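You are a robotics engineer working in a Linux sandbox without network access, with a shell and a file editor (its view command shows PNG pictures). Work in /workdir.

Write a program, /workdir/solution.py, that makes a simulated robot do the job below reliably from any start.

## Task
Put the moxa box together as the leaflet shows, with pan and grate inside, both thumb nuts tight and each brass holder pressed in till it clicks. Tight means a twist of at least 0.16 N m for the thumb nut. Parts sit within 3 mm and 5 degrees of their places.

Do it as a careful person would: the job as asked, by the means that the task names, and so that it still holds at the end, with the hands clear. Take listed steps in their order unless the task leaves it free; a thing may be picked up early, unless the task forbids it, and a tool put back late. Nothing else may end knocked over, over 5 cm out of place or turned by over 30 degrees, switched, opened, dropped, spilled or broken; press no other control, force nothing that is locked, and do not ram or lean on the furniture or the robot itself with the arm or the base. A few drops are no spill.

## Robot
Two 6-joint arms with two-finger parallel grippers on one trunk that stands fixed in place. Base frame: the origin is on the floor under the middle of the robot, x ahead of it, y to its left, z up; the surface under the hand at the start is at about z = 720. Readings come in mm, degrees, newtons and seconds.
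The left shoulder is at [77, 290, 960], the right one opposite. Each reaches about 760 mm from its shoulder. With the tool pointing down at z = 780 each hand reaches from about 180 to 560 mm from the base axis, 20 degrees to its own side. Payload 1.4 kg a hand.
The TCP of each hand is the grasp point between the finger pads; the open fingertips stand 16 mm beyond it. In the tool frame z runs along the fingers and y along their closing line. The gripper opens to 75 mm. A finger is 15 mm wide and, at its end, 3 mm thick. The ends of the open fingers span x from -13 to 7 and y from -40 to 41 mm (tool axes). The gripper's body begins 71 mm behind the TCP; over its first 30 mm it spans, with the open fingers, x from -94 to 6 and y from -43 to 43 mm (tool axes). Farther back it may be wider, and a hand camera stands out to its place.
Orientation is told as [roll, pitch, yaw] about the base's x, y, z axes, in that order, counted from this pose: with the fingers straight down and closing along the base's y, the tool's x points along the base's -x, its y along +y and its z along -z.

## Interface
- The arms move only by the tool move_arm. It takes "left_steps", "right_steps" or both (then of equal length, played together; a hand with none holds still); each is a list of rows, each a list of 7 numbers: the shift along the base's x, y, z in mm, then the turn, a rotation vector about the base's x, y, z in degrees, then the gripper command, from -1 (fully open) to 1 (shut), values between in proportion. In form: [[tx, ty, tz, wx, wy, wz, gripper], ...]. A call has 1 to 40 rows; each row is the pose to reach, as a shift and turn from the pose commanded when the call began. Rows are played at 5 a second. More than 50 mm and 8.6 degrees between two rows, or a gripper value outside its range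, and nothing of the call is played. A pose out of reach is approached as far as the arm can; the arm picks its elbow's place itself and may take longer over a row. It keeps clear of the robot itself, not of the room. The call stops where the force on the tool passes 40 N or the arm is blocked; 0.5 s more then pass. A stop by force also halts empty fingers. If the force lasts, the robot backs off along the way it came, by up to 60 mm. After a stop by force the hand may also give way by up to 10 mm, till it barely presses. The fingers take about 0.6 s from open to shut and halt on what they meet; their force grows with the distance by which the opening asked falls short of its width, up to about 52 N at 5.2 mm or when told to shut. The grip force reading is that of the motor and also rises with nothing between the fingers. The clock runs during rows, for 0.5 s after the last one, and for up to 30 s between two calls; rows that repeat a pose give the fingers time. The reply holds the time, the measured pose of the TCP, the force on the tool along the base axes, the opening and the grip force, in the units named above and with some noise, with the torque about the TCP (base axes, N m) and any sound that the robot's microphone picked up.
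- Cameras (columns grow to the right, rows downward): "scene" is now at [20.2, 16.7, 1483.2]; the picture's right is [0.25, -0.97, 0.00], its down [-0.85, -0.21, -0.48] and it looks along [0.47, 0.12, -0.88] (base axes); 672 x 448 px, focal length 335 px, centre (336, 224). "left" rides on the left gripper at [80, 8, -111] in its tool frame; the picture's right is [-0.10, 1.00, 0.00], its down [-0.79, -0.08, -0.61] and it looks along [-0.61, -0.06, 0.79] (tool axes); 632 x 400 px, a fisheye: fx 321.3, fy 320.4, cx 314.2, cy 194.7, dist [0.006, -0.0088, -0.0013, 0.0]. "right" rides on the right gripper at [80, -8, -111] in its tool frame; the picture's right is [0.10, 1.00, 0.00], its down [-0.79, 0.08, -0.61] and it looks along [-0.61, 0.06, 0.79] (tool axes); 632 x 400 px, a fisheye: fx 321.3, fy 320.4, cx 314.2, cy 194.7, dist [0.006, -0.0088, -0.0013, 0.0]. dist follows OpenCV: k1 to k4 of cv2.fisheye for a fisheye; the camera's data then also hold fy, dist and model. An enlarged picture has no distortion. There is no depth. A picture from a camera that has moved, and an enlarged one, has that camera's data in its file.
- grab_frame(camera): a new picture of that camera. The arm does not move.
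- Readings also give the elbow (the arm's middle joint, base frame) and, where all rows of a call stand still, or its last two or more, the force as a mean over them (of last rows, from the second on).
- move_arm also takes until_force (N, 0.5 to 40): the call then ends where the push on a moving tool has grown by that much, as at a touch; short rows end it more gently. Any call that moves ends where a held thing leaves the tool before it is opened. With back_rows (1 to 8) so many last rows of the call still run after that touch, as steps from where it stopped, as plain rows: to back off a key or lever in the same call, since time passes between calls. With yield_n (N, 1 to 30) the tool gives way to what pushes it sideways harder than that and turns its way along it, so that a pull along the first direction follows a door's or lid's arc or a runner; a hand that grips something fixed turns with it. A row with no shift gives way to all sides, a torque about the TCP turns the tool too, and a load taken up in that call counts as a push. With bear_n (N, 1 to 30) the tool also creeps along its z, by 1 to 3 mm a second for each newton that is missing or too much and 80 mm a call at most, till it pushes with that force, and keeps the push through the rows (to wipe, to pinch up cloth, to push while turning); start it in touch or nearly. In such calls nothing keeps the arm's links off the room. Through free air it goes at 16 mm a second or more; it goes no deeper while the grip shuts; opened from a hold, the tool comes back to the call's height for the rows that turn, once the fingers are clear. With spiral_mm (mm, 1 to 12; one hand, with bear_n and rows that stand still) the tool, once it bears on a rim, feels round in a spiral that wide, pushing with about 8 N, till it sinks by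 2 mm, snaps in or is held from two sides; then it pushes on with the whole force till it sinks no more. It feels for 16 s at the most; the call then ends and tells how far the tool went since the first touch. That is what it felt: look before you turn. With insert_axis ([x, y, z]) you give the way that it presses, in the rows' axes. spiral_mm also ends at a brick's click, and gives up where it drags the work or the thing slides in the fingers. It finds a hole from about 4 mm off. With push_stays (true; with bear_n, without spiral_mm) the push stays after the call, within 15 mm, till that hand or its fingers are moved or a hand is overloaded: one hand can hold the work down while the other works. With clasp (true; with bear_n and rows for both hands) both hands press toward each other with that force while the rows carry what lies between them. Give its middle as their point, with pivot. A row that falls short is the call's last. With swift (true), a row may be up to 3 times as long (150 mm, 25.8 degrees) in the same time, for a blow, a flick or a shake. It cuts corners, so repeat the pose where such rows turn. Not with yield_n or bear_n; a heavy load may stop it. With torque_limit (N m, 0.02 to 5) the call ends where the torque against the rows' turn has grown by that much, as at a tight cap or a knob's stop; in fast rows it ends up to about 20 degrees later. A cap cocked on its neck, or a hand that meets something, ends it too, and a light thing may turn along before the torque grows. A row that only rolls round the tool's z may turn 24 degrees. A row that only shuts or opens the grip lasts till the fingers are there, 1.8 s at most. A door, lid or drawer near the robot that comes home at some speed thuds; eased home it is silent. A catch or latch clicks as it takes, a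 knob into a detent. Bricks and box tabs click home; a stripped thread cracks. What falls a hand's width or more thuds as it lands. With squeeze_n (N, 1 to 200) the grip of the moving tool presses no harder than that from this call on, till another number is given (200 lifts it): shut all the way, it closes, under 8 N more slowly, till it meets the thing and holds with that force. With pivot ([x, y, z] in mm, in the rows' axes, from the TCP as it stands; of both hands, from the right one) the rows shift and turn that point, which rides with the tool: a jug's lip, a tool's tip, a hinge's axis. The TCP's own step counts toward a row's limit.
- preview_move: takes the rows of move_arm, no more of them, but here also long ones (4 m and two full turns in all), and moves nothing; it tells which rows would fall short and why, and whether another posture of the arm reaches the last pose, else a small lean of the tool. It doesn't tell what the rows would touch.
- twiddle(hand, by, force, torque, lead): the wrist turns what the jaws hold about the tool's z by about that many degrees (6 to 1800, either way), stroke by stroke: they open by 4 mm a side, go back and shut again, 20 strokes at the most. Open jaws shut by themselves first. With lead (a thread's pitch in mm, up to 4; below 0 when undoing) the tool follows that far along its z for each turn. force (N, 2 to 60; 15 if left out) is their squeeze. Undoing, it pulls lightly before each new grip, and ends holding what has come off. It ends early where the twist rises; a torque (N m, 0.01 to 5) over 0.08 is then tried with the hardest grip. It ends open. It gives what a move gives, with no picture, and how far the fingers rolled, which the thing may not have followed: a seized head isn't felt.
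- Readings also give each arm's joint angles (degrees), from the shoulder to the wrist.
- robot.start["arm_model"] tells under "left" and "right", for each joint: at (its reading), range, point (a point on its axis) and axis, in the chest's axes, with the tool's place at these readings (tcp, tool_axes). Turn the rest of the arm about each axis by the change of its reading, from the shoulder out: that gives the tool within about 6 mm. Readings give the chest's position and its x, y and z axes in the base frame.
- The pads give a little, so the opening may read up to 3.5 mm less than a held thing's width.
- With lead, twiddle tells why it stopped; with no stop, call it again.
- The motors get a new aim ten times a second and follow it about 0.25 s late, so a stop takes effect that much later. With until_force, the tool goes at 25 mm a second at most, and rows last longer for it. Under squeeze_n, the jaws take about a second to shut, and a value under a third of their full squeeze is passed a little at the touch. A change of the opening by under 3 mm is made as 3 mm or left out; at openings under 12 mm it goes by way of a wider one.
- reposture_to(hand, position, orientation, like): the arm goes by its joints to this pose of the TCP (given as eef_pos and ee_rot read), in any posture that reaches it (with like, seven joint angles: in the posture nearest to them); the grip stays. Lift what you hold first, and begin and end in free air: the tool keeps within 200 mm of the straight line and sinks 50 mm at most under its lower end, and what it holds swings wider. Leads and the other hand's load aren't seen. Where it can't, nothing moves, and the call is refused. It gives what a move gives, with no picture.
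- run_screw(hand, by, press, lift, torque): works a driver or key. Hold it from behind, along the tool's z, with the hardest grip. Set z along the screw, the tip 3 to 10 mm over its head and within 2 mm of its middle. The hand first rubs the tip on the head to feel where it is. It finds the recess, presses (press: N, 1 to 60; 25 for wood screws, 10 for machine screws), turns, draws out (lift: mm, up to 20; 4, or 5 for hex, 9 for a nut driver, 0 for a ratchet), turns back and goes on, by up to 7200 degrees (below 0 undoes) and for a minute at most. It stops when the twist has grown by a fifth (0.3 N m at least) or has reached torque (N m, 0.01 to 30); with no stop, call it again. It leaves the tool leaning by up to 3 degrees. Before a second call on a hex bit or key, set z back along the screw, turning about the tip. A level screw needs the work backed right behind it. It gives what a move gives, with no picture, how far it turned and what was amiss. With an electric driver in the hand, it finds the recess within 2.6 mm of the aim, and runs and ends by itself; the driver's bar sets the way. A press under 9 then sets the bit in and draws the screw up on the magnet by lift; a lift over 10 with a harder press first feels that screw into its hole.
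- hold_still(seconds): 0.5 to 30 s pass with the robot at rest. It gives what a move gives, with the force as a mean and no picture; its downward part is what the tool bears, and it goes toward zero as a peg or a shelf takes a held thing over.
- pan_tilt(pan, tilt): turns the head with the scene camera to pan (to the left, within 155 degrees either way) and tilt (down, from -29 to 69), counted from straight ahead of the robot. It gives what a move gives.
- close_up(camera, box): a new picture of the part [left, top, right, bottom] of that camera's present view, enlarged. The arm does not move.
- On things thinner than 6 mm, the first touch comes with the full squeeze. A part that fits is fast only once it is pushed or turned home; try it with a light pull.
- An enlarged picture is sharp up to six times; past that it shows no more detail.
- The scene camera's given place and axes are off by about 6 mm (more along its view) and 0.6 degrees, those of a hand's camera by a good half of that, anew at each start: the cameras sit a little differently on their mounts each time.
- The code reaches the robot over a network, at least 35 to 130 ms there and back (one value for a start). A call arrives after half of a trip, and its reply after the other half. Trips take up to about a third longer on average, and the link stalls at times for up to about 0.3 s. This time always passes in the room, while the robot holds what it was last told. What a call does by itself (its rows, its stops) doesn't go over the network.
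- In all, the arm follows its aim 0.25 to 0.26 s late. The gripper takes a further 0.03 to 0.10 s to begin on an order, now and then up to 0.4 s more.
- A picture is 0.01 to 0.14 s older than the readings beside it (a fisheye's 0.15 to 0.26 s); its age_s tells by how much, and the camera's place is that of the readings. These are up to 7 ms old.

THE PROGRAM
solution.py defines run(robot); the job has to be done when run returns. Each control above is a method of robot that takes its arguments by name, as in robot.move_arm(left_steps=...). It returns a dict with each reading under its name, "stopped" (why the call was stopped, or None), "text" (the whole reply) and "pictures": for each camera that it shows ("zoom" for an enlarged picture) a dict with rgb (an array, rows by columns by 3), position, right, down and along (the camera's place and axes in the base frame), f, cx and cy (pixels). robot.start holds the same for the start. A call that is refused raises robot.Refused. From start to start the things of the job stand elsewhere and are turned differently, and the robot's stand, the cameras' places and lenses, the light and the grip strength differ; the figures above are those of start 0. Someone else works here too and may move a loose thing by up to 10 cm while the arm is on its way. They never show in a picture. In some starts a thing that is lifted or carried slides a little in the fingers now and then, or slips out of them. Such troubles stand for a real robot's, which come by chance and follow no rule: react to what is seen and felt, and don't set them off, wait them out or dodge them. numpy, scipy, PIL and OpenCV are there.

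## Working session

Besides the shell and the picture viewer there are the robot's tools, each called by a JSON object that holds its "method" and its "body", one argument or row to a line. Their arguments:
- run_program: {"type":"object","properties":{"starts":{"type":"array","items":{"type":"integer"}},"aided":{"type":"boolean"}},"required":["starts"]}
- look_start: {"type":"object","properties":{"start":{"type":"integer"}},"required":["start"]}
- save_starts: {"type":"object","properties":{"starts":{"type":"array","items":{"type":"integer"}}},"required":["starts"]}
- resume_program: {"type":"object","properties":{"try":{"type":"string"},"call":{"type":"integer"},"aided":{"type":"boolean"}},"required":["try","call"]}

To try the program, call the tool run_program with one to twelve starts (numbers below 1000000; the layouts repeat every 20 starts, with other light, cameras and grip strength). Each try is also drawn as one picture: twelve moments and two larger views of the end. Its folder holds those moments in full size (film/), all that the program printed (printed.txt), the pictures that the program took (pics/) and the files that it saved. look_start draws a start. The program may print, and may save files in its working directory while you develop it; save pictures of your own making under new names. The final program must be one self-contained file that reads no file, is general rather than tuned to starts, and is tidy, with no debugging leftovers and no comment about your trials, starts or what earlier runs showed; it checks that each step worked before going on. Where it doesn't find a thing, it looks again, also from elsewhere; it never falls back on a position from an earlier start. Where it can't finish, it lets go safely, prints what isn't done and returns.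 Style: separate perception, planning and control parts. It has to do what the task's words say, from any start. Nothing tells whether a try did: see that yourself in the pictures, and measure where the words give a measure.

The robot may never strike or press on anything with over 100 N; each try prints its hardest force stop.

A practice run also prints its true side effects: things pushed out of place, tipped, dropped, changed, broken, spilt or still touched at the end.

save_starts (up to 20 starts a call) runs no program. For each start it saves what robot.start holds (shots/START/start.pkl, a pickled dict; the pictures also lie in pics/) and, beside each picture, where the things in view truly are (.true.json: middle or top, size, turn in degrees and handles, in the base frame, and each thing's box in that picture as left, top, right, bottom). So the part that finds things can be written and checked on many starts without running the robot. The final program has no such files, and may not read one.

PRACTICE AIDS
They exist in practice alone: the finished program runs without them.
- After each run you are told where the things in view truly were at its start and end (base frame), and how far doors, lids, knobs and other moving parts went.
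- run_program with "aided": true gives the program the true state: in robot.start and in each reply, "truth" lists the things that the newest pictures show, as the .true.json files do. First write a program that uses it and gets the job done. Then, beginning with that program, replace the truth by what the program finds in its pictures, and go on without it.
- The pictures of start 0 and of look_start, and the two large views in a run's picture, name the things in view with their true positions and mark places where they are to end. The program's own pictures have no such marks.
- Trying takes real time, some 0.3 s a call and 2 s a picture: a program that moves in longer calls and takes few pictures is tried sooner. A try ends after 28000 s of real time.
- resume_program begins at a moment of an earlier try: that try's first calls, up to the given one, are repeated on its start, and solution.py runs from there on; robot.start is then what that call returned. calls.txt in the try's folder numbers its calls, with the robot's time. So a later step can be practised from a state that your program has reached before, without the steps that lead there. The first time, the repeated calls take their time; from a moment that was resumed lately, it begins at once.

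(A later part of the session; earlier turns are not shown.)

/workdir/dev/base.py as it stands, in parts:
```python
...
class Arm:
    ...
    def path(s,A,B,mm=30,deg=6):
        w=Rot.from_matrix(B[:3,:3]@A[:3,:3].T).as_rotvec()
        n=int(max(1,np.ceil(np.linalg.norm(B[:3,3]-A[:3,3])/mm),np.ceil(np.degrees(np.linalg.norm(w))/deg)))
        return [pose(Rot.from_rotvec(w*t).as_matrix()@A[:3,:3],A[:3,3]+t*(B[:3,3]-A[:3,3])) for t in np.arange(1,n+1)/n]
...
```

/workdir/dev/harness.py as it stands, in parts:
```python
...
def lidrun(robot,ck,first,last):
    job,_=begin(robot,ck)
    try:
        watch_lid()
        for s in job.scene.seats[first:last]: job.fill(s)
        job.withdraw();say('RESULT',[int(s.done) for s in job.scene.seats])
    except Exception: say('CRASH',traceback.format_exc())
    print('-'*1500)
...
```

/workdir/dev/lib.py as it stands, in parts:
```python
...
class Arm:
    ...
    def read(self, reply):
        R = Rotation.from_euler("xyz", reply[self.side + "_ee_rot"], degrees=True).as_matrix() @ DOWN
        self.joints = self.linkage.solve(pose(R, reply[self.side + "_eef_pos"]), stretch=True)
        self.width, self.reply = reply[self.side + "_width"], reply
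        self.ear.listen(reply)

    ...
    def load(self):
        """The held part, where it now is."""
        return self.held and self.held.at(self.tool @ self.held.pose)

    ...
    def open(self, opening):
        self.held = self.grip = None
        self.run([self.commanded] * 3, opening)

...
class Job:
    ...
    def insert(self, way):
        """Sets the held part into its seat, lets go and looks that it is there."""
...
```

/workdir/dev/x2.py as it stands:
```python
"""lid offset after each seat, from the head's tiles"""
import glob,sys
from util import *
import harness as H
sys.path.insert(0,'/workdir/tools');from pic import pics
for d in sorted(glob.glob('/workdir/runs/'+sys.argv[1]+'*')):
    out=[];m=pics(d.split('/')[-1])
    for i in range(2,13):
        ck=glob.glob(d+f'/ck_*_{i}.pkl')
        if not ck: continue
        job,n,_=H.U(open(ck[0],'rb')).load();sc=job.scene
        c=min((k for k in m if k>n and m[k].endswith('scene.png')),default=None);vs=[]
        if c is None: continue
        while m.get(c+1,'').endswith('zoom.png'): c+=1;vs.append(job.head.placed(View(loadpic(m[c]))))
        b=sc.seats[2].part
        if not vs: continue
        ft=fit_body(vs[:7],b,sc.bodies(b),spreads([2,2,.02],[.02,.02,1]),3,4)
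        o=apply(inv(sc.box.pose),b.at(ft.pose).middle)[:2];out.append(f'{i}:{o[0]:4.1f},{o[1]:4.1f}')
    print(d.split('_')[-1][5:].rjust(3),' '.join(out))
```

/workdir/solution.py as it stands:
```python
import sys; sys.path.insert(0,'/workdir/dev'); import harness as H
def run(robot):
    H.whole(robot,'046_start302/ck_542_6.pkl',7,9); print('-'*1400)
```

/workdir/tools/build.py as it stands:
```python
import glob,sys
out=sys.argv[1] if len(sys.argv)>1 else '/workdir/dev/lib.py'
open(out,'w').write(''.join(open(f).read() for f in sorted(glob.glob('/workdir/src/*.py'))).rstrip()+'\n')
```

```bash
cd /workdir; grep -E "PLAN|MISHAP|FILLED" runs/048_start302/printed.txt | cut -c1-150; grep -c "out of reach" runs/048_start302/calls.log; ls shots/9/pics; python3 -c "
import json
for c in ('scene','left','right'): print([t['name'] for t in json.load(open(f'shots/9/pics/000_{c}.true.json'))['things']])"; grep -c start /tmp/plan_after.txt; diff <(sed -E 's/^ *[0-9.]+s //' /tmp/plan_after.txt) <(sed -E 's/^ *[0-9.]+s //' /tmp/p12.txt) | cut -c1-130; grep -n "cramped\|higher" src/50_planning.py
```

```text
[550 t1085] PLAN l holder [ 293. -240.] t0 g0.3 pick az-105 ln50 c0.1+0.2 -> seat az-15 ln50 c0.5+1.0 bend108
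[583 t1161] FILLED brass holder
[628 t1236] PLAN l holder [297. 117.] t0 g0.2 pick az-50 ln25 c0.0+0.3 -> seat az-15 ln25 c0.0+1.0 bend70
[661 t1304] FILLED brass holder
0
000_left.json
000_left.png
000_left.true.json
000_right.json
000_right.png
000_right.true.json
000_scene.json
000_scene.png
000_scene.true.json
['ash pan', 'ember grate', 'moxa box lid', 'moxa stick', 'moxa stick', 'moxa stick', 'moxa stick', 'thumb nut', 'thumb nut', 'brass holder', 'brass holder', 'brass holder', 'brass holder']
['ash pan', 'ember grate', 'moxa box lid', 'moxa stick', 'moxa stick', 'moxa stick', 'moxa stick', 'thumb nut', 'thumb nut', 'brass holder', 'brass holder', 'brass holder', 'brass holder']
['ash pan', 'ember grate', 'moxa box lid', 'moxa stick', 'moxa stick', 'moxa stick', 'moxa stick', 'thumb nut', 'thumb nut', 'brass holder', 'brass holder', 'brass holder', 'brass holder']
9
42c42
< l holder [ 301. -229.] t0 g0.3 pick az-105 ln35 c0.1+0.3 -> seat az-15 ln35 c0.2+1.0 bend86
---
> l holder [ 301. -229.] t0 g0.3 pick az-105 ln50 c0.1+0.2 -> seat az-15 ln50 c0.5+1.0 bend105
56c56
< l holder [ 330. -253.] t0 g0.3 pick az-60 ln35 c0.0+0.2 -> seat az-15 ln35 c0.2+1.0 bend80
---
> l holder [ 330. -253.] t0 g0.4 pick az-105 ln45 c0.1+0.2 -> seat az-15 ln45 c0.4+1.0 bend94
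86c86
< l holder [ 300. -281.] t0 g0.4 pick az-75 ln40 c0.0+0.2 -> seat az-15 ln40 c0.3+1.0 bend87
---
> l holder [ 300. -281.] t0 g0.3 pick az-90 ln50 c0.0+0.3 -> seat az-15 ln50 c0.5+1.0 bend100
99c99
< l holder [ 330. -220.] t0 g0.3 pick az-60 ln30 c0.0+0.2 -> seat az-15 ln30 c0.1+1.0 bend81
---
> l holder [ 330. -220.] t0 g0.3 pick az-45 ln30 c0.0+0.2 -> seat az-15 ln30 c0.1+1.0 bend81
128c128
< l holder [ 311. -284.] t0 g0.4 pick az-60 ln40 c0.0+0.4 -> seat az-15 ln40 c0.3+1.0 bend87
---
> l holder [ 311. -284.] t0 g0.3 pick az-90 ln50 c0.0+0.3 -> seat az-15 ln50 c0.5+1.0 bend100
132a133,279
> start 10 150.0 13
> l pan [388. 340.] t0 g0.2 pick az-0 ln20 c0.0+0.6 -> seat az-0 ln20 c0.0+0.4 bend49
> l grate [393. 500.] t0 g0.3 pick az-0 ln20 c0.0+0.6 -> seat az-0 ln20 c0.0+0.5 bend48
> l lid [543. 400.] t0 g0.0 pick az-0 ln25 c0.0+0.3 -> seat az-0 ln25 c0.0+0.5 bend55
> l mb nut [295. 138.] t0 g0.7 pick az-75 ln25 c0.2+0.2 -> seat az-30 ln25 c0.0+0.4 bend41
> l mb nut [341. 194.] t0 g0.7 pick az-45 ln25 c0.1+0.2 -> seat az-15 ln25 c0.0+0.4 bend63
> l holder [295.  -4.] t0 g0.3 pick az-60 ln30 c0.0+0.2 -> seat az-15 ln30 c0.1+1.0 bend46
> l holder [ 336. -262.] t0 g0.3 pick az-90 ln50 c0.1+0.2 -> seat az-30 ln50 c0.5+1.0 bend85
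> r holder [ 547. -190.] t0 g0.5 pick az90 ln55 c0.6+0.2 -> seat az45 ln55 c0.6+1.0 bend41
> r holder [ 273. -140.] t180 g0.8 pick az94 ln-40 c0.1+0.4 -> board az60 ln45 c3.5+0.4 bend47
> l holder [368. 270.] t81 g0.4 pick az60 ln-36 c0.1+0.2 -> seat az-15 ln45 c0.4+1.0 bend94
> l  stick [478. -55.] t0 g0.1 pick az-45 ln35 c0.0+0.3 -> seat az-15 ln35 c0.0+0.5 bend51
> l  stick [ 478. -118.] t0 g0.1 pick az-45 ln35 c0.0+0.3 -> seat az-15 ln35 c0.0+0.5 bend61
> l  stick [ 478. -181.] t0 g0.2 pick az-45 ln45 c0.0+0.3 -> seat az-15 ln45 c0.0+0.5 bend98
> r  stick [ 478. -244.] t0 g0.2 pick az15 ln45 c0.0+0.3 -> seat az45 ln45 c0.0+0.5 bend47
> start 11 150.0 13
> l pan [388. 340.] t0 g0.2 pick az-0 ln20 c0.0+0.6 -> seat az-0 ln20 c0.0+0.4 bend49
> l grate [393. 500.] t0 g0.3 pick az-0 ln20 c0.0+0.6 -> seat az-0 ln20 c0.0+0.5 bend48
> l lid [543. 400.] t0 g0.0 pick az-0 ln25 c0.0+0.3 -> seat az-0 ln25 c0.0+0.5 bend55
> l mb nut [423. 240.] t0 g0.7 pick az-15 ln25 c0.0+0.2 -> seat az-30 ln25 c0.0+0.4 bend41
> l mb nut [305. 234.] t90 g0.7 pick az-0 ln-5 c0.0+0.2 -> board az-90 ln-14 c3.6+0.4 bend104
> l mb nut [368. 270.] t81 g0.7 pick az90 ln-31 c0.2+0.3 -> seat az-15 ln50 c0.5+0.4 bend99
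> l holder [458.  34.] t0 g0.3 pick az-30 ln30 c0.0+0.2 -> seat az-15 ln30 c0.1+1.0 bend46
> l holder [ 428. -153.] t0 g0.3 pick az-45 ln30 c0.0+0.2 -> seat az-15 ln30 c0.1+1.0 bend57
> l holder [551. -50.] t0 g0.3 pick az-0 ln35 c0.5+0.2 -> seat az-15 ln35 c0.2+1.0 bend88
> l holder [ 335. -246.] t0 g0.4 pick az-90 ln45 c0.1+0.2 -> seat az-15 ln45 c0.4+1.0 bend94
> l  stick [478. -55.] t0 g0.1 pick az-45 ln35 c0.0+0.3 -> seat az-15 ln35 c0.0+0.5 bend51
> l  stick [ 478. -118.] t0 g0.1 pick az-45 ln35 c0.0+0.3 -> seat az-15 ln35 c0.0+0.5 bend61
> l  stick [ 478. -181.] t0 g0.2 pick az-45 ln45 c0.0+0.3 -> seat az-15 ln45 c0.0+0.5 bend98
> r  stick [ 478. -244.] t0 g0.2 pick az15 ln45 c0.0+0.3 -> seat az45 ln45 c0.0+0.5 bend47
> start 12 150.0 13
> l pan [314. 219.] t10 g0.2 pick az-115 ln18 c0.5+0.6 -> seat az-45 ln20 c0.0+0.4 bend47
> l grate [393. 500.] t0 g0.3 pick az-0 ln20 c0.0+0.6 -> seat az-0 ln20 c0.0+0.5 bend48
> l lid [543. 400.] t0 g0.0 pick az-0 ln25 c0.0+0.3 -> seat az-0 ln25 c0.0+0.5 bend55
> l mb nut [346. 108.] t0 g0.7 pick az-30 ln25 c0.0+0.2 -> seat az-30 ln25 c0.0+0.4 bend41
> l mb nut [416. 107.] t0 g0.7 pick az-30 ln25 c0.0+0.2 -> seat az-15 ln25 c0.0+0.4 bend63
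> l holder [314.  18.] t0 g0.3 pick az-45 ln30 c0.0+0.4 -> seat az-15 ln30 c0.1+1.0 bend46
> l holder [ 293. -131.] t0 g0.2 pick az-60 ln25 c0.0+0.2 -> seat az-15 ln25 c0.0+1.0 bend45
> l holder [ 291. -257.] t0 g0.3 pick az-60 ln50 c0.0+0.2 -> seat az-15 ln50 c0.5+1.0 bend107
> r holder [ 581. -164.] t0 g0.4 pick az60 ln40 c0.1+0.2 -> seat az45 ln40 c0.3+1.0 bend39
> l  stick [478. -55.] t0 g0.1 pick az-45 ln35 c0.0+0.3 -> seat az-15 ln35 c0.0+0.5 bend51
> l  stick [ 478. -118.] t0 g0.1 pick az-45 ln35 c0.0+0.3 -> seat az-15 ln35 c0.0+0.5 bend61
> l  stick [ 478. -181.] t0 g0.2 pick az-45 ln45 c0.0+0.3 -> seat az-15 ln45 c0.0+0.5 bend98
> r  stick [ 478. -244.] t0 g0.2 pick az15 ln45 c0.0+0.3 -> seat az45 ln45 c0.0+0.5 bend47
> start 13 150.0 13
> l pan [288. 112.] t11 g0.2 pick az-82 ln27 c0.5+0.4 -> seat az-60 ln20 c0.1+0.4 bend43
> l grate [393. 500.] t0 g0.3 pick az-0 ln20 c0.0+0.6 -> seat az-0 ln20 c0.0+0.5 bend48
> l lid [543. 400.] t0 g0.0 pick az-0 ln25 c0.0+0.3 -> seat az-0 ln25 c0.0+0.5 bend55
> l mb nut [302. 231.] t0 g0.7 pick az45 ln25 c0.4+0.4 -> seat az-30 ln25 c0.0+0.4 bend41
> l mb nut [425. 134.] t0 g0.7 pick az-30 ln25 c0.0+0.2 -> seat az-15 ln25 c0.0+0.4 bend63
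> l holder [457.  65.] t0 g0.3 pick az-30 ln30 c0.0+0.2 -> seat az-15 ln30 c0.1+1.0 bend46
> l holder [ 305. -210.] t0 g0.2 pick az-45 ln25 c0.0+0.2 -> seat az-15 ln25 c0.0+1.0 bend45
> r holder [ 551. -145.] t0 g0.5 pick az90 ln55 c0.5+0.2 -> seat az45 ln55 c0.6+1.0 bend41
> r holder [ 357. -310.] t81 g0.5 pick az7 ln-21 c0.0+0.5 -> seat az45 ln65 c0.8+1.0 bend79
> l  stick [478. -55.] t0 g0.1 pick az-45 ln35 c0.0+0.3 -> seat az-15 ln35 c0.0+0.5 bend51
> l  stick [ 478. -118.] t0 g0.1 pick az-45 ln35 c0.0+0.3 -> seat az-15 ln35 c0.0+0.5 bend61
> l  stick [ 478. -181.] t0 g0.2 pick az-45 ln45 c0.0+0.3 -> seat az-15 ln45 c0.0+0.5 bend98
> r  stick [ 478. -244.] t0 g0.2 pick az15 ln45 c0.0+0.3 -> seat az45 ln45 c0.0+0.5 bend47
> start 14 200.0 13
> l pan [308. 265.] t11 g0.2 pick az88 ln27 c0.9+0.6 -> seat az-0 ln25 c0.0+0.4 bend65
> l grate [393. 550.] t0 g0.3 pick az15 ln15 c0.0+0.6 -> seat az15 ln15 c0.0+0.5 bend41
> l lid [543. 450.] t0 g0.0 pick az-0 ln25 c0.0+0.3 -> seat az-0 ln25 c0.0+0.5 bend61
> l mb nut [379. 163.] t0 g0.7 pick az-30 ln25 c0.0+0.2 -> seat az-15 ln25 c0.0+0.4 bend52
> l mb nut [426. 221.] t0 g0.7 pick az-15 ln25 c0.0+0.2 -> seat az-0 ln25 c0.0+0.4 bend65
> l holder [417.  52.] t0 g0.2 pick az-30 ln25 c0.0+0.2 -> seat az-15 ln25 c0.0+1.0 bend41
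> l holder [382. -59.] t0 g0.2 pick az-45 ln25 c0.0+0.2 -> seat az-0 ln25 c0.0+1.0 bend49
> l holder [ 289. -190.] t0 g0.4 pick az-105 ln40 c0.1+0.2 -> seat az-0 ln40 c0.3+1.0 bend97
> l holder [ 411. -138.] t0 g0.2 pick az-60 ln25 c0.0+0.2 -> seat az-15 ln25 c0.0+1.0 bend71
> l  stick [478.  -5.] t0 g0.1 pick az-30 ln30 c0.0+0.3 -> seat az-15 ln30 c0.0+0.5 bend47
> l  stick [478. -68.] t0 g0.0 pick az-45 ln25 c0.0+0.3 -> seat az-0 ln25 c0.0+0.5 bend42
> l  stick [ 478. -131.] t0 g0.1 pick az-45 ln35 c0.0+0.3 -> seat az-0 ln35 c0.0+0.5 bend87
> l  stick [ 478. -194.] t0 g0.2 pick az-45 ln45 c0.0+0.3 -> seat az-15 ln45 c0.0+0.5 bend96
> start 15 150.0 13
> l pan [388. 340.] t0 g0.2 pick az-0 ln20 c0.0+0.6 -> seat az-0 ln20 c0.0+0.4 bend49
> l grate [393. 500.] t0 g0.3 pick az-0 ln20 c0.0+0.6 -> seat az-0 ln20 c0.0+0.5 bend48
> l lid [543. 400.] t0 g0.0 pick az-0 ln25 c0.0+0.3 -> seat az-0 ln25 c0.0+0.5 bend55
> l mb nut [331. 204.] t0 g0.7 pick az-60 ln25 c0.1+0.2 -> seat az-30 ln25 c0.0+0.4 bend41
> l mb nut [431. 185.] t0 g0.7 pick az-15 ln25 c0.0+0.2 -> seat az-15 ln25 c0.0+0.4 bend63
> l holder [344.  62.] t0 g0.3 pick az-45 ln30 c0.0+0.2 -> seat az-15 ln30 c0.1+1.0 bend46
> l holder [552.  12.] t0 g0.3 pick az15 ln35 c0.1+0.2 -> seat az-15 ln35 c0.2+1.0 bend66
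> l holder [ 362. -253.] t0 g0.4 pick az-60 ln40 c0.0+0.2 -> seat az-15 ln40 c0.3+1.0 bend95
> r holder [ 530. -215.] t0 g0.1 pick az-0 ln15 c0.0+0.3 -> board az30 ln15 c0.2+0.5 bend66
> l holder [398.  30.] t0 g0.2 pick az-45 ln25 c0.0+0.2 -> seat az-15 ln25 c0.0+1.0 bend64
> l  stick [478. -55.] t0 g0.1 pick az-45 ln35 c0.0+0.3 -> seat az-15 ln35 c0.0+0.5 bend51
> l  stick [ 478. -118.] t0 g0.1 pick az-45 ln35 c0.0+0.3 -> seat az-15 ln35 c0.0+0.5 bend61
> l  stick [ 478. -181.] t0 g0.2 pick az-45 ln45 c0.0+0.3 -> seat az-15 ln45 c0.0+0.5 bend98
> r  stick [ 478. -244.] t0 g0.2 pick az15 ln45 c0.0+0.3 -> seat az45 ln45 c0.0+0.5 bend47
> start 16 200.0 13
> l pan [388. 390.] t0 g0.2 pick az-0 ln20 c0.0+0.6 -> seat az-0 ln20 c0.0+0.4 bend56
> l grate [393. 550.] t0 g0.3 pick az15 ln15 c0.0+0.6 -> seat az15 ln15 c0.0+0.5 bend41
> l lid [543. 450.] t0 g0.0 pick az-0 ln25 c0.0+0.3 -> seat az-0 ln25 c0.0+0.5 bend61
> l mb nut [290. 246.] t0 g0.7 pick az-90 ln25 c0.5+0.2 -> seat az-15 ln25 c0.0+0.4 bend52
> l mb nut [385. 210.] t0 g0.7 pick az-15 ln25 c0.0+0.2 -> seat az-0 ln25 c0.0+0.4 bend65
> l holder [440. -81.] t0 g0.2 pick az15 ln25 c0.3+0.3 -> seat az-15 ln25 c0.0+1.0 bend41
> l holder [532.  18.] t0 g0.2 pick az15 ln25 c0.1+0.2 -> seat az-0 ln25 c0.0+1.0 bend49
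> l holder [ 346. -204.] t0 g0.4 pick az-105 ln40 c0.1+0.2 -> seat az-0 ln40 c0.3+1.0 bend97
> r holder [ 567. -186.] t0 g0.3 pick az60 ln50 c0.2+0.2 -> seat az45 ln50 c0.5+1.0 bend43
> l  stick [478.  -5.] t0 g0.1 pick az-30 ln30 c0.0+0.3 -> seat az-15 ln30 c0.0+0.5 bend47
> l  stick [478. -68.] t0 g0.0 pick az-45 ln25 c0.0+0.3 -> seat az-0 ln25 c0.0+0.5 bend42
> l  stick [ 478. -131.] t0 g0.1 pick az-45 ln35 c0.0+0.3 -> seat az-0 ln35 c0.0+0.5 bend87
> l  stick [ 478. -194.] t0 g0.2 pick az-45 ln45 c0.0+0.3 -> seat az-15 ln45 c0.0+0.5 bend96
> start 17 50.0 13
> l pan [388. 240.] t0 g0.2 pick az-15 ln25 c0.0+0.6 -> seat az-15 ln25 c0.0+0.4 bend41
> l grate [393. 400.] t0 g0.3 pick az-15 ln25 c0.1+0.6 -> seat az-15 ln25 c0.0+0.5 bend40
> l lid [543. 300.] t0 g0.1 pick az-15 ln30 c0.0+0.3 -> seat az-15 ln30 c0.0+0.5 bend49
> l mb nut [314. 105.] t0 g0.7 pick az-0 ln15 c0.1+0.3 -> board az-30 ln15 c0.2+0.4 bend79
> r mb nut [398.  20.] t0 g0.7 pick az45 ln30 c0.0+0.2 -> seat az30 ln30 c0.1+0.4 bend44
> l mb nut [301.  16.] t87 g0.7 pick az-0 ln-13 c0.1+0.2 -> board az-90 ln-19 c3.6+0.4 bend101
> l mb nut [368. 260.] t81 g0.7 pick az90 ln-31 c0.3+0.3 -> seat az-15 ln50 c0.5+0.4 bend92
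> l holder [427. -67.] t0 g0.4 pick az-45 ln40 c0.0+0.2 -> seat az-30 ln40 c0.3+1.0 bend47
> l holder [ 391. -175.] t0 g0.3 pick az-60 ln30 c0.0+0.2 -> seat az-15 ln30 c0.1+1.0 bend42
> r holder [ 336. -358.] t0 g0.4 pick az-75 ln40 c0.3+0.2 -> seat az45 ln40 c0.3+1.0 bend47
> r holder [ 288. -162.] t81 g0.6 pick az77 ln-26 c0.0+0.2 -> seat az30 ln55 c0.6+1.0 bend89
> l  stick [ 478. -155.] t0 g0.2 pick az-45 ln45 c0.0+0.3 -> seat az-30 ln45 c0.0+0.5 bend54
> l  stick [ 478. -218.] t0 g0.3 pick az-45 ln50 c0.0+0.3 -> seat az-15 ln50 c0.0+0.5 bend75
> r  stick [ 478. -281.] t0 g0.2 pick az-0 ln45 c0.0+0.3 -> seat az45 ln45 c0.0+0.5 bend53
> r  stick [ 478. -344.] t0 g0.1 pick az-0 ln30 c0.0+0.3 -> seat az30 ln30 c0.0+0.5 bend43
> start 18 150.0 13
> l pan [388. 340.] t0 g0.2 pick az-0 ln20 c0.0+0.6 -> seat az-0 ln20 c0.0+0.4 bend49
> l grate [393. 500.] t0 g0.3 pick az-0 ln20 c0.0+0.6 -> seat az-0 ln20 c0.0+0.5 bend48
> l lid [543. 400.] t0 g0.0 pick az-0 ln25 c0.0+0.3 -> seat az-0 ln25 c0.0+0.5 bend55
> l mb nut [337. 117.] t0 g0.7 pick az-30 ln25 c0.0+0.2 -> seat az-30 ln25 c0.0+0.4 bend41
> l mb nut [400. 194.] t0 g0.7 pick az-15 ln25 c0.0+0.2 -> seat az-15 ln25 c0.0+0.4 bend63
> r holder [ 557. -140.] t0 g0.5 pick az75 ln55 c0.3+0.4 -> seat az45 ln55 c0.6+1.0 bend42
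> l holder [244. -72.] t81 g0.6 pick az-19 ln-25 c0.1+0.4 -> seat az-45 ln60 c0.8+1.0 bend88
> l holder [ 265. -238.] t180 g0.3 pick az-67 ln50 c0.0+0.4 -> board az-90 ln-35 c3.8+0.5 bend92
> l holder [368. 270.] t81 g0.4 pick az90 ln-36 c0.2+0.2 -> seat az-15 ln45 c0.4+1.0 bend101
> r holder [ 349. -337.] t180 g0.7 pick az58 ln-30 c0.1+0.4 -> board az60 ln42 c3.8+0.5 bend40
> l holder [368. 270.] t81 g0.4 pick az60 ln-36 c0.1+0.2 -> seat az-15 ln45 c0.4+1.0 bend94
> l  stick [478. -55.] t0 g0.1 pick az-45 ln35 c0.0+0.3 -> seat az-15 ln35 c0.0+0.5 bend51
> l  stick [ 478. -118.] t0 g0.1 pick az-45 ln35 c0.0+0.3 -> seat az-15 ln35 c0.0+0.5 bend61
> l  stick [ 478. -181.] t0 g0.2 pick az-45 ln45 c0.0+0.3 -> seat az-15 ln45 c0.0+0.5 bend98
> r  stick [ 478. -244.] t0 g0.2 pick az15 ln45 c0.0+0.3 -> seat az45 ln45 c0.0+0.5 bend47
> start 19 100.0 13
> l pan [388. 290.] t0 g0.2 pick az-15 ln25 c0.0+0.6 -> seat az-15 ln25 c0.0+0.4 bend53
> l grate [393. 450.] t0 g0.3 pick az-0 ln25 c0.0+0.6 -> seat az-0 ln25 c0.0+0.5 bend50
> l lid [543. 350.] t0 g0.0 pick az-15 ln25 c0.0+0.3 -> seat az-15 ln25 c0.0+0.5 bend48
> l mb nut [347.  77.] t0 g0.7 pick az-45 ln30 c0.0+0.2 -> seat az-30 ln30 c0.1+0.4 bend42
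> l mb nut [433. 122.] t0 g0.7 pick az-30 ln25 c0.0+0.2 -> seat az-15 ln25 c0.0+0.4 bend59
> l holder [307. -91.] t0 g0.3 pick az-45 ln35 c0.0+0.2 -> seat az-30 ln35 c0.2+1.0 bend47
> l holder [456.  18.] t0 g0.2 pick az-30 ln25 c0.0+0.2 -> seat az-15 ln25 c0.0+1.0 bend38
> l holder [393. -55.] t0 g0.2 pick az-45 ln25 c0.0+0.2 -> seat az-15 ln25 c0.0+1.0 bend68
> l holder [ 290. -311.] t0 g0.3 pick az-75 ln50 c0.0+0.2 -> seat az-30 ln50 c0.5+1.0 bend94
> l  stick [ 478. -105.] t0 g0.2 pick az-45 ln40 c0.0+0.3 -> seat az-30 ln40 c0.0+0.5 bend54
> l  stick [ 478. -168.] t0 g0.2 pick az-45 ln45 c0.0+0.3 -> seat az-15 ln45 c0.0+0.5 bend74
> r  stick [ 478. -231.] t0 g0.3 pick az15 ln50 c0.0+0.3 -> seat az45 ln50 c0.0+0.5 bend47
> r  stick [ 478. -294.] t0 g0.2 pick az-0 ln40 c0.0+0.3 -> seat az30 ln40 c0.0+0.5 bend51
102:    cramped = hemmed_in and linkage.room(q, 100) < 8        # under the other hand, with little room to rise
103:    return 3 * max(0, 1 - slack / rad(25)) ** 2 + 0.25 * (q[4] ** 2 + q[5] ** 2 / 2) + shyness + 3 * cramped
366:        for k, higher in ((1, lifted(arm, start, height)), (2, lifted(arm, goal, height))):
367:            if arm.linkage.room(higher) > min(8, arm.linkage.room(corners[k]) - 1):
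368:                corners[k] = higher
```

```bash
cd /workdir; python3 tools/build.py solution.py; awk 'length>120' solution.py; wc -l solution.py; python3 - <<'E'
import ast,re,collections
src=open('/workdir/solution.py').read();t=ast.parse(src)
words=collections.Counter(re.findall(r'[A-Za-z_]\w*',src))
for n in ast.walk(t):
    if isinstance(n,(ast.FunctionDef,ast.ClassDef)) and words[n.name]<2: print('unused def',n.name)
    if isinstance(n,ast.Name) and isinstance(n.ctx,ast.Store) and words[n.id]<2: print('unused name',n.id)
    if isinstance(n,ast.Attribute) and isinstance(n.ctx,ast.Store) and words[n.attr]<2: print('unused attr',n.attr)
    if isinstance(n,ast.FunctionDef):
        loads={m.id for m in ast.walk(n) if isinstance(m,ast.Name) and isinstance(m.ctx,ast.Load)}
        st={m.id for m in ast.walk(n) if isinstance(m,ast.Name) and isinstance(m.ctx,ast.Store)}|{a.arg for a in n.args.args}
        if st-loads-{'_','self'}: print(n.name,st-loads-{'_','self'})
E
grep -n -i -E "open\(|truth|pickle|start [0-9]|run [0-9]|trial|debug|todo" solution.py; cp solution.py dev/solution_049.py
```

```text
2515 solution.py
uprights {'eye'}
unused def __len__
2002:    def open(self, opening):
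2162:    arm.open(width + 2 * RELEASE_GAP)
2398:            arm.open(way.pick.width)
```

{"method": "run_program", "body": {
  "starts": [400,401,402,403,404,405,406,407,408,409]
}}

```text
start 400: the program ran to its end; ended at 1464 s after 682 calls; force stops 0; side effects: none; picture: runs/049_start400/film.png
truly, at the start (base frame, mm): ash pan middle [388.0, 340.0, 743.0], turned -90.0 degrees; ember grate middle [393.0, 500.0, 743.0], turned -90.0 degrees; moxa box lid middle [543.0, 400.0, 752.0], turned -90.0 degrees; moxa stick middle [478.0, -55.0, 779.0], turned -90.0 degrees; moxa stick middle [478.0, -118.0, 779.0], turned -90.0 degrees; moxa stick middle [478.0, -181.0, 779.0], turned -90.0 degrees; moxa stick middle [478.0, -244.0, 779.0], turned -90.0 degrees; thumb nut middle [419.0, 130.0, 743.0], turned -149.0 degrees; thumb nut middle [319.0, 183.0, 732.0], turned 91.0 degrees; brass holder middle [591.0, -44.0, 750.0], turned -35.0 degrees; brass holder middle [458.0, 60.0, 750.0], turned -62.0 degrees; brass holder middle [299.0, -14.0, 734.0], turned -72.0 degrees; brass holder middle [358.0, -338.0, 736.0], turned 113.0 degrees; moxa box work board middle [488.0, 150.0, 736.0], turned -90.0 degrees; moxa box middle [568.0, 150.0, 775.0], turned -90.0 degrees
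truly, at the end (base frame, mm): moxa box lid middle [568.0, 151.0, 812.0], turned -91.0 degrees; moxa stick middle [601.0, 111.0, 835.0], turned -62.0 degrees; moxa stick middle [602.0, 191.0, 835.0], turned -64.0 degrees; moxa stick middle [536.0, 192.0, 835.0], turned -60.0 degrees; moxa stick middle [535.0, 112.0, 835.0], turned -56.0 degrees; thumb nut middle [567.0, 71.0, 813.0], turned -178.0 degrees; thumb nut middle [568.0, 229.0, 813.0], turned -42.0 degrees; brass holder middle [602.0, 191.0, 802.0], turned -20.0 degrees; brass holder middle [601.0, 111.0, 802.0], turned -40.0 degrees; brass holder middle [536.0, 192.0, 802.0], turned 94.0 degrees; brass holder middle [535.0, 112.0, 802.0], turned -159.0 degrees
the pan isn't where it was
The moxa box is put together.

start 401: the program ran to its end; ended at 1471 s after 642 calls; force stops 0; side effects: none; picture: runs/049_start401/film.png
truly, at the start (base frame, mm): ash pan middle [388.0, 340.0, 743.0], turned -90.0 degrees; ember grate middle [393.0, 500.0, 743.0], turned -90.0 degrees; moxa box lid middle [543.0, 400.0, 752.0], turned -90.0 degrees; moxa stick middle [478.0, -55.0, 779.0], turned -90.0 degrees; moxa stick middle [478.0, -118.0, 779.0], turned -90.0 degrees; moxa stick middle [478.0, -181.0, 779.0], turned -90.0 degrees; moxa stick middle [478.0, -244.0, 779.0], turned -90.0 degrees; thumb nut middle [309.0, 262.0, 729.0], turned -103.0 degrees; thumb nut middle [440.0, 154.0, 743.0], turned 19.0 degrees; brass holder middle [297.0, 36.0, 734.0], turned -64.0 degrees; brass holder middle [575.0, 27.0, 750.0], turned -11.0 degrees; brass holder middle [575.0, -164.0, 750.0], turned -95.0 degrees; brass holder middle [343.0, -309.0, 734.0], turned 145.0 degrees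; moxa box work board middle [488.0, 150.0, 736.0], turned -90.0 degrees; moxa box middle [568.0, 150.0, 775.0], turned -90.0 degrees
truly, at the end (base frame, mm): moxa box lid middle [567.0, 151.0, 812.0], turned -91.0 degrees; moxa stick middle [601.0, 110.0, 835.0], turned -68.0 degrees; moxa stick middle [601.0, 190.0, 835.0], turned -56.0 degrees; moxa stick middle [535.0, 191.0, 835.0], turned -56.0 degrees; moxa stick middle [534.0, 111.0, 835.0], turned -60.0 degrees; thumb nut middle [567.0, 71.0, 813.0], turned 167.0 degrees; thumb nut middle [568.0, 229.0, 813.0], turned 28.0 degrees; brass holder middle [535.0, 191.0, 802.0], turned -156.0 degrees; brass holder middle [600.0, 110.0, 802.0], turned -32.0 degrees; brass holder middle [601.0, 190.0, 802.0], turned -114.0 degrees; brass holder middle [534.0, 111.0, 802.0], turned -111.0 degrees
The moxa box is put together.

start 402: the program ran to its end; ended at 1576 s after 815 calls; force stops 0; side effects: none; picture: runs/049_start402/film.png
truly, at the start (base frame, mm): ash pan middle [388.0, 390.0, 743.0], turned -90.0 degrees; ember grate middle [393.0, 550.0, 743.0], turned -90.0 degrees; moxa box lid middle [543.0, 450.0, 752.0], turned -90.0 degrees; moxa stick middle [478.0, -5.0, 779.0], turned -90.0 degrees; moxa stick middle [478.0, -68.0, 779.0], turned -90.0 degrees; moxa stick middle [478.0, -131.0, 779.0], turned -90.0 degrees; moxa stick middle [478.0, -194.0, 779.0], turned -90.0 degrees; thumb nut middle [365.0, 227.0, 743.0], turned 37.0 degrees; thumb nut middle [314.0, 210.0, 734.0], turned 30.0 degrees; brass holder middle [333.0, 46.0, 750.0], turned 117.0 degrees; brass holder middle [473.0, 39.0, 750.0], turned -29.0 degrees; brass holder middle [308.0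, 128.0, 736.0], turned 8.0 degrees; brass holder middle [301.0, -229.0, 736.0], turned -21.0 degrees; moxa box work board middle [488.0, 200.0, 736.0], turned -90.0 degrees; moxa box middle [568.0, 200.0, 775.0], turned -90.0 degrees
truly, at the end (base frame, mm): moxa box lid middle [566.0, 202.0, 812.0], turned -90.0 degrees; moxa stick middle [599.0, 162.0, 835.0], turned -63.0 degrees; moxa stick middle [600.0, 242.0, 835.0], turned -61.0 degrees; moxa stick middle [533.0, 242.0, 835.0], turned -60.0 degrees; moxa stick middle [533.0, 162.0, 835.0], turned -58.0 degrees; thumb nut middle [568.0, 122.0, 813.0], turned -4.0 degrees; thumb nut middle [568.0, 280.0, 813.0], turned -79.0 degrees; brass holder middle [599.0, 162.0, 802.0], turned 142.0 degrees; brass holder middle [599.0, 242.0, 802.0], turned 34.0 degrees; brass holder middle [533.0, 162.0, 802.0], turned 52.0 degrees; brass holder middle [533.0, 242.0, 802.0], turned 49.0 degrees
The moxa box is put together.

start 403: the program ran to its end; ended at 1345 s after 628 calls; force stops 0; side effects: none; picture: runs/049_start403/film.png
truly, at the start (base frame, mm): ash pan middle [396.0, 212.0, 743.0], turned 125.0 degrees; ember grate middle [393.0, 500.0, 743.0], turned -90.0 degrees; moxa box lid middle [543.0, 400.0, 752.0], turned -90.0 degrees; moxa stick middle [478.0, -55.0, 779.0], turned -90.0 degrees; moxa stick middle [478.0, -118.0, 779.0], turned -90.0 degrees; moxa stick middle [478.0, -181.0, 779.0], turned -90.0 degrees; moxa stick middle [478.0, -244.0, 779.0], turned -90.0 degrees; thumb nut middle [296.0, 258.0, 729.0], turned 162.0 degrees; thumb nut middle [413.0, 100.0, 743.0], turned -90.0 degrees; brass holder middle [385.0, 8.0, 750.0], turned 104.0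 degrees; brass holder middle [493.0, -14.0, 750.0], turned -71.0 degrees; brass holder middle [364.0, 98.0, 750.0], turned 10.0 degrees; brass holder middle [330.0, -253.0, 750.0], turned -133.0 degrees; moxa box work board middle [488.0, 150.0, 736.0], turned -90.0 degrees; moxa box middle [568.0, 150.0, 775.0], turned -90.0 degrees
truly, at the end (base frame, mm): moxa box lid middle [566.0, 151.0, 812.0], turned -90.0 degrees; moxa stick middle [599.0, 110.0, 835.0], turned -65.0 degrees; moxa stick middle [600.0, 190.0, 835.0], turned -63.0 degrees; moxa stick middle [533.0, 191.0, 835.0], turned -52.0 degrees; moxa stick middle [534.0, 111.0, 835.0], turned -59.0 degrees; thumb nut middle [567.0, 71.0, 813.0], turned 126.0 degrees; thumb nut middle [568.0, 229.0, 813.0], turned -110.0 degrees; brass holder middle [599.0, 191.0, 802.0], turned 141.0 degrees; brass holder middle [533.0, 191.0, 802.0], turned -4.0 degrees; brass holder middle [599.0, 111.0, 802.0], turned 35.0 degrees; brass holder middle [533.0, 111.0, 802.0], turned -99.0 degrees
The moxa box is put together.

start 404: the program ran to its end; ended at 1395 s after 672 calls; force stops 0; side effects: none; picture: runs/049_start404/film.png
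truly, at the start (base frame, mm): ash pan middle [388.0, 240.0, 743.0], turned -90.0 degrees; ember grate middle [393.0, 400.0, 743.0], turned -90.0 degrees; moxa box lid middle [543.0, 300.0, 752.0], turned -90.0 degrees; moxa stick middle [478.0, -155.0, 779.0], turned -90.0 degrees; moxa stick middle [478.0, -218.0, 779.0], turned -90.0 degrees; moxa stick middle [478.0, -281.0, 779.0], turned -90.0 degrees; moxa stick middle [478.0, -344.0, 779.0], turned -90.0 degrees; thumb nut middle [432.0, 63.0, 743.0], turned 109.0 degrees; thumb nut middle [362.0, 12.0, 743.0], turned -115.0 degrees; brass holder middle [378.0, -279.0, 750.0], turned 115.0 degrees; brass holder middle [261.0, -279.0, 736.0], turned 50.0 degrees; brass holder middle [534.0, -243.0, 750.0], turned 175.0 degrees; brass holder middle [348.0, -375.0, 750.0], turned 64.0 degrees; moxa box work board middle [488.0, 50.0, 736.0], turned -90.0 degrees; moxa box middle [568.0, 50.0, 775.0], turned -90.0 degrees
truly, at the end (base frame, mm): moxa box lid middle [568.0, 50.0, 812.0], turned -90.0 degrees; moxa stick middle [601.0, 11.0, 835.0], turned -76.0 degrees; moxa stick middle [602.0, 90.0, 835.0], turned -55.0 degrees; moxa stick middle [536.0, 90.0, 835.0], turned -51.0 degrees; moxa stick middle [535.0, 10.0, 835.0], turned -52.0 degrees; thumb nut middle [569.0, 129.0, 813.0], turned 85.0 degrees; thumb nut middle [568.0, -29.0, 813.0], turned -149.0 degrees; brass holder middle [601.0, 90.0, 802.0], turned 141.0 degrees; brass holder middle [535.0, 10.0, 802.0], turned -143.0 degrees; brass holder middle [601.0, 10.0, 802.0], turned 109.0 degrees; brass holder middle [535.0, 90.0, 802.0], turned 174.0 degrees
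the brass holder isn't where it was
The moxa box is put together.

start 405: the program ran to its end; ended at 1389 s after 633 calls; force stops 1, the hardest at 40 N; side effects: none; picture: runs/049_start405/film.png
truly, at the start (base frame, mm): ash pan middle [388.0, 340.0, 743.0], turned -90.0 degrees; ember grate middle [393.0, 500.0, 743.0], turned -90.0 degrees; moxa box lid middle [543.0, 400.0, 752.0], turned -90.0 degrees; moxa stick middle [478.0, -55.0, 779.0], turned -90.0 degrees; moxa stick middle [478.0, -118.0, 779.0], turned -90.0 degrees; moxa stick middle [478.0, -181.0, 779.0], turned -90.0 degrees; moxa stick middle [478.0, -244.0, 779.0], turned -90.0 degrees; thumb nut middle [358.0, 112.0, 743.0], turned 59.0 degrees; thumb nut middle [307.0, 172.0, 729.0], turned 169.0 degrees; brass holder middle [534.0, -2.0, 750.0], turned -143.0 degrees; brass holder middle [413.0, -185.0, 750.0], turned 102.0 degrees; brass holder middle [292.0, -103.0, 736.0], turned -165.0 degrees; brass holder middle [300.0, -281.0, 736.0], turned -2.0 degrees; moxa box work board middle [488.0, 150.0, 736.0], turned -90.0 degrees; moxa box middle [568.0, 150.0, 775.0], turned -90.0 degrees
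truly, at the end (base frame, mm): moxa box lid middle [569.0, 151.0, 812.0], turned -89.0 degrees; moxa stick middle [603.0, 111.0, 835.0], turned -59.0 degrees; moxa stick middle [602.0, 191.0, 835.0], turned -60.0 degrees; moxa stick middle [536.0, 191.0, 835.0], turned -60.0 degrees; moxa stick middle [536.0, 111.0, 835.0], turned -54.0 degrees; thumb nut middle [568.0, 229.0, 813.0], turned 59.0 degrees; thumb nut middle [568.0, 71.0, 813.0], turned 77.0 degrees; brass holder middle [601.0, 191.0, 802.0], turned -129.0 degrees; brass holder middle [535.0, 191.0, 802.0], turned 145.0 degrees; brass holder middle [602.0, 111.0, 802.0], turned -105.0 degrees; brass holder middle [536.0, 111.0, 802.0], turned 39.0 degrees
the brass holder doesn't click
The moxa box is put together.

start 406: the program ran to its end; ended at 1322 s after 613 calls; force stops 0; side effects: none; picture: runs/049_start406/film.png
truly, at the start (base frame, mm): ash pan middle [388.0, 340.0, 743.0], turned -90.0 degrees; ember grate middle [393.0, 500.0, 743.0], turned -90.0 degrees; moxa box lid middle [543.0, 400.0, 752.0], turned -90.0 degrees; moxa stick middle [478.0, -55.0, 779.0], turned -90.0 degrees; moxa stick middle [478.0, -118.0, 779.0], turned -90.0 degrees; moxa stick middle [478.0, -181.0, 779.0], turned -90.0 degrees; moxa stick middle [478.0, -244.0, 779.0], turned -90.0 degrees; thumb nut middle [361.0, 232.0, 743.0], turned 101.0 degrees; thumb nut middle [363.0, 153.0, 743.0], turned -171.0 degrees; brass holder middle [347.0, 25.0, 750.0], turned -117.0 degrees; brass holder middle [330.0, -220.0, 750.0], turned 43.0 degrees; brass holder middle [293.0, -156.0, 736.0], turned -56.0 degrees; brass holder middle [333.0, -336.0, 734.0], turned -57.0 degrees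; moxa box work board middle [488.0, 150.0, 736.0], turned -90.0 degrees; moxa box middle [568.0, 150.0, 775.0], turned -90.0 degrees
truly, at the end (base frame, mm): moxa box lid middle [569.0, 151.0, 812.0], turned -91.0 degrees; moxa stick middle [601.0, 110.0, 835.0], turned -71.0 degrees; moxa stick middle [603.0, 190.0, 835.0], turned -56.0 degrees; moxa stick middle [537.0, 192.0, 835.0], turned -58.0 degrees; moxa stick middle [535.0, 111.0, 835.0], turned -55.0 degrees; thumb nut middle [567.0, 71.0, 813.0], turned 57.0 degrees; thumb nut middle [569.0, 229.0, 813.0], turned -175.0 degrees; brass holder middle [601.0, 110.0, 802.0], turned -93.0 degrees; brass holder middle [536.0, 192.0, 802.0], turned 98.0 degrees; brass holder middle [602.0, 190.0, 802.0], turned 1.0 degrees; brass holder middle [535.0, 112.0, 802.0], turned 149.0 degrees
the fingertips miss the brass holder's mouth
The moxa box is put together.

start 407: the program ran to its end; ended at 1516 s after 713 calls; force stops 0; side effects: none; picture: runs/049_start407/film.png
truly, at the start (base frame, mm): ash pan middle [388.0, 340.0, 743.0], turned -90.0 degrees; ember grate middle [393.0, 500.0, 743.0], turned -90.0 degrees; moxa box lid middle [543.0, 400.0, 752.0], turned -90.0 degrees; moxa stick middle [478.0, -55.0, 779.0], turned -90.0 degrees; moxa stick middle [478.0, -118.0, 779.0], turned -90.0 degrees; moxa stick middle [478.0, -181.0, 779.0], turned -90.0 degrees; moxa stick middle [478.0, -244.0, 779.0], turned -90.0 degrees; thumb nut middle [434.0, 231.0, 743.0], turned 41.0 degrees; thumb nut middle [442.0, 137.0, 743.0], turned -157.0 degrees; brass holder middle [316.0, 12.0, 736.0], turned -19.0 degrees; brass holder middle [598.0, -147.0, 750.0], turned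 -51.0 degrees; brass holder middle [337.0, -56.0, 750.0], turned 37.0 degrees; brass holder middle [415.0, -242.0, 750.0], turned -62.0 degrees; moxa box work board middle [488.0, 150.0, 736.0], turned -90.0 degrees; moxa box middle [568.0, 150.0, 775.0], turned -90.0 degrees
truly, at the end (base frame, mm): moxa box lid middle [566.0, 152.0, 812.0], turned -90.0 degrees; moxa stick middle [600.0, 111.0, 835.0], turned -68.0 degrees; moxa stick middle [599.0, 191.0, 835.0], turned -57.0 degrees; moxa stick middle [533.0, 192.0, 835.0], turned -60.0 degrees; moxa stick middle [534.0, 112.0, 835.0], turned -55.0 degrees; thumb nut middle [567.0, 71.0, 813.0], turned -3.0 degrees; thumb nut middle [568.0, 229.0, 813.0], turned -162.0 degrees; brass holder middle [533.0, 192.0, 802.0], turned 6.0 degrees; brass holder middle [599.0, 192.0, 802.0], turned -50.0 degrees; brass holder middle [533.0, 112.0, 802.0], turned 74.0 degrees; brass holder middle [599.0, 112.0, 802.0], turned -35.0 degrees
the brass holder isn't where it was
The moxa box is put together.

start 408: the program ran to its end; ended at 1267 s after 630 calls; force stops 0; side effects: none; picture: runs/049_start408/film.png
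truly, at the start (base frame, mm): ash pan middle [388.0, 340.0, 743.0], turned -90.0 degrees; ember grate middle [393.0, 500.0, 743.0], turned -90.0 degrees; moxa box lid middle [543.0, 400.0, 752.0], turned -90.0 degrees; moxa stick middle [478.0, -55.0, 779.0], turned -90.0 degrees; moxa stick middle [478.0, -118.0, 779.0], turned -90.0 degrees; moxa stick middle [478.0, -181.0, 779.0], turned -90.0 degrees; moxa stick middle [478.0, -244.0, 779.0], turned -90.0 degrees; thumb nut middle [438.0, 244.0, 743.0], turned -176.0 degrees; thumb nut middle [374.0, 197.0, 743.0], turned -126.0 degrees; brass holder middle [334.0, 88.0, 750.0], turned -87.0 degrees; brass holder middle [553.0, 17.0, 750.0], turned 160.0 degrees; brass holder middle [403.0, -61.0, 750.0], turned 145.0 degrees; brass holder middle [311.0, -284.0, 736.0], turned -48.0 degrees; moxa box work board middle [488.0, 150.0, 736.0], turned -90.0 degrees; moxa box middle [568.0, 150.0, 775.0], turned -90.0 degrees
truly, at the end (base frame, mm): moxa box lid middle [568.0, 151.0, 812.0], turned -90.0 degrees; moxa stick middle [601.0, 110.0, 835.0], turned -62.0 degrees; moxa stick middle [601.0, 191.0, 835.0], turned -62.0 degrees; moxa stick middle [536.0, 191.0, 835.0], turned -60.0 degrees; moxa stick middle [535.0, 111.0, 835.0], turned -49.0 degrees; thumb nut middle [569.0, 229.0, 813.0], turned 166.0 degrees; thumb nut middle [567.0, 71.0, 813.0], turned -138.0 degrees; brass holder middle [601.0, 111.0, 802.0], turned -83.0 degrees; brass holder middle [535.0, 191.0, 802.0], turned 125.0 degrees; brass holder middle [601.0, 191.0, 802.0], turned -172.0 degrees; brass holder middle [535.0, 111.0, 802.0], turned -68.0 degrees
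the left arm was stopped: stopped in row 5 (left hand): the held thing left the tool; the commanded pose is now the measured one
The moxa box is put together.

start 409: the program ran to its end; ended at 1441 s after 677 calls; force stops 0; side effects: none; picture: runs/049_start409/film.png
truly, at the start (base frame, mm): ash pan middle [388.0, 340.0, 743.0], turned -90.0 degrees; ember grate middle [393.0, 500.0, 743.0], turned -90.0 degrees; moxa box lid middle [543.0, 400.0, 752.0], turned -90.0 degrees; moxa stick middle [478.0, -55.0, 779.0], turned -90.0 degrees; moxa stick middle [478.0, -118.0, 779.0], turned -90.0 degrees; moxa stick middle [478.0, -181.0, 779.0], turned -90.0 degrees; moxa stick middle [478.0, -244.0, 779.0], turned -90.0 degrees; thumb nut middle [420.0, 239.0, 743.0], turned 2.0 degrees; thumb nut middle [443.0, 137.0, 743.0], turned 149.0 degrees; brass holder middle [383.0, -15.0, 750.0], turned 136.0 degrees; brass holder middle [455.0, 67.0, 750.0], turned 157.0 degrees; brass holder middle [341.0, -156.0, 750.0], turned 25.0 degrees; brass holder middle [426.0, -271.0, 750.0], turned -89.0 degrees; moxa box work board middle [488.0, 150.0, 736.0], turned -90.0 degrees; moxa box middle [568.0, 150.0, 775.0], turned -90.0 degrees
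truly, at the end (base frame, mm): moxa box lid middle [566.0, 152.0, 812.0], turned -90.0 degrees; moxa stick middle [599.0, 112.0, 835.0], turned -61.0 degrees; moxa stick middle [600.0, 191.0, 835.0], turned -62.0 degrees; moxa stick middle [534.0, 192.0, 835.0], turned -54.0 degrees; moxa stick middle [534.0, 112.0, 835.0], turned -61.0 degrees; thumb nut middle [568.0, 71.0, 813.0], turned -22.0 degrees; thumb nut middle [568.0, 229.0, 813.0], turned 149.0 degrees; brass holder middle [533.0, 112.0, 802.0], turned 161.0 degrees; brass holder middle [599.0, 112.0, 802.0], turned -175.0 degrees; brass holder middle [599.0, 192.0, 802.0], turned 70.0 degrees; brass holder middle [533.0, 192.0, 802.0], turned -39.0 degrees
The moxa box is put together.
```

```bash
cd /workdir; cd dev; python3 x2.py 046 | cut -c1-220; ls ../runs/046_start320/ck*; cat > ../solution.py <<'E'
import sys,glob,os; sys.path.insert(0,'/workdir/dev'); import harness as H
def run(robot):
    H.lidrun(robot,'046_start320/'+os.path.basename(glob.glob('/workdir/runs/046_start320/ck_*_2.pkl')[0]),3,6)
E
```

```text
301 2: 0.2, 0.2 3:-0.8, 1.1 4:-1.3, 1.8 5:-0.9, 1.7 6:-1.2, 1.6 7:-1.8, 1.0 8:-1.9, 1.0 9:-1.9, 1.1 10:-1.9, 1.1 11:-1.9, 1.0 12:-1.7, 1.0
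302 2:-0.5, 0.9 3: 0.3, 1.1 4: 0.3, 1.6 5: 0.3, 1.6 6: 0.3, 1.6 7: 0.1, 1.6 8: 0.1, 1.7 9: 0.1, 1.7 10: 0.1, 1.7 11: 0.1, 1.7 12: 0.1, 1.4
305 2:-0.5, 1.2 3:-0.6, 1.1 4:-0.8, 1.4 5:-0.8, 1.3 6:-0.8, 1.3 7:-1.1, 1.2 8:-1.1, 1.2 9:-1.1, 1.2 10:-1.1, 1.2 11:-1.1, 1.2 12:-1.0, 1.1
320 2:-0.4, 1.6 3:-1.2, 2.0 4:-1.5, 2.1 5:-1.5, 2.1 6:-1.7, 2.1 7:-1.9, 2.2 8:-2.1, 2.3 9:-2.1, 2.3 10:-2.1, 2.3 11:-2.1, 2.2 12:-1.9, 2.1
334 2: 0.2, 0.5 3: 0.3, 1.3 4: 0.1, 1.9 5: 0.2, 1.9 6:-0.1, 2.2 7:-0.1, 2.2 8: 0.0, 2.1 9:-0.0, 2.1 10:-0.1, 2.1 11:-0.0, 2.1 12: 0.1, 1.7
338 2:-0.2, 0.3 3:-0.1, 0.4 4:-0.1, 1.0 5: 0.5, 0.6 6: 0.3, 0.6 7: 0.0, 0.7 8: 0.0, 0.7 9: 0.0, 0.7 10: 0.0, 0.7 11: 0.0, 0.7 12: 0.1, 0.8
../runs/046_start320/ck_112_2.pkl
../runs/046_start320/ck_210_3.pkl
../runs/046_start320/ck_325_4.pkl
../runs/046_start320/ck_364_5.pkl
../runs/046_start320/ck_406_6.pkl
../runs/046_start320/ck_41_b.pkl
../runs/046_start320/ck_468_7.pkl
../runs/046_start320/ck_538_8.pkl
../runs/046_start320/ck_565_9.pkl
../runs/046_start320/ck_592_10.pkl
../runs/046_start320/ck_618_11.pkl
../runs/046_start320/ck_645_12.pkl
../runs/046_start320/ck_64_0.pkl
../runs/046_start320/ck_88_1.pkl
```

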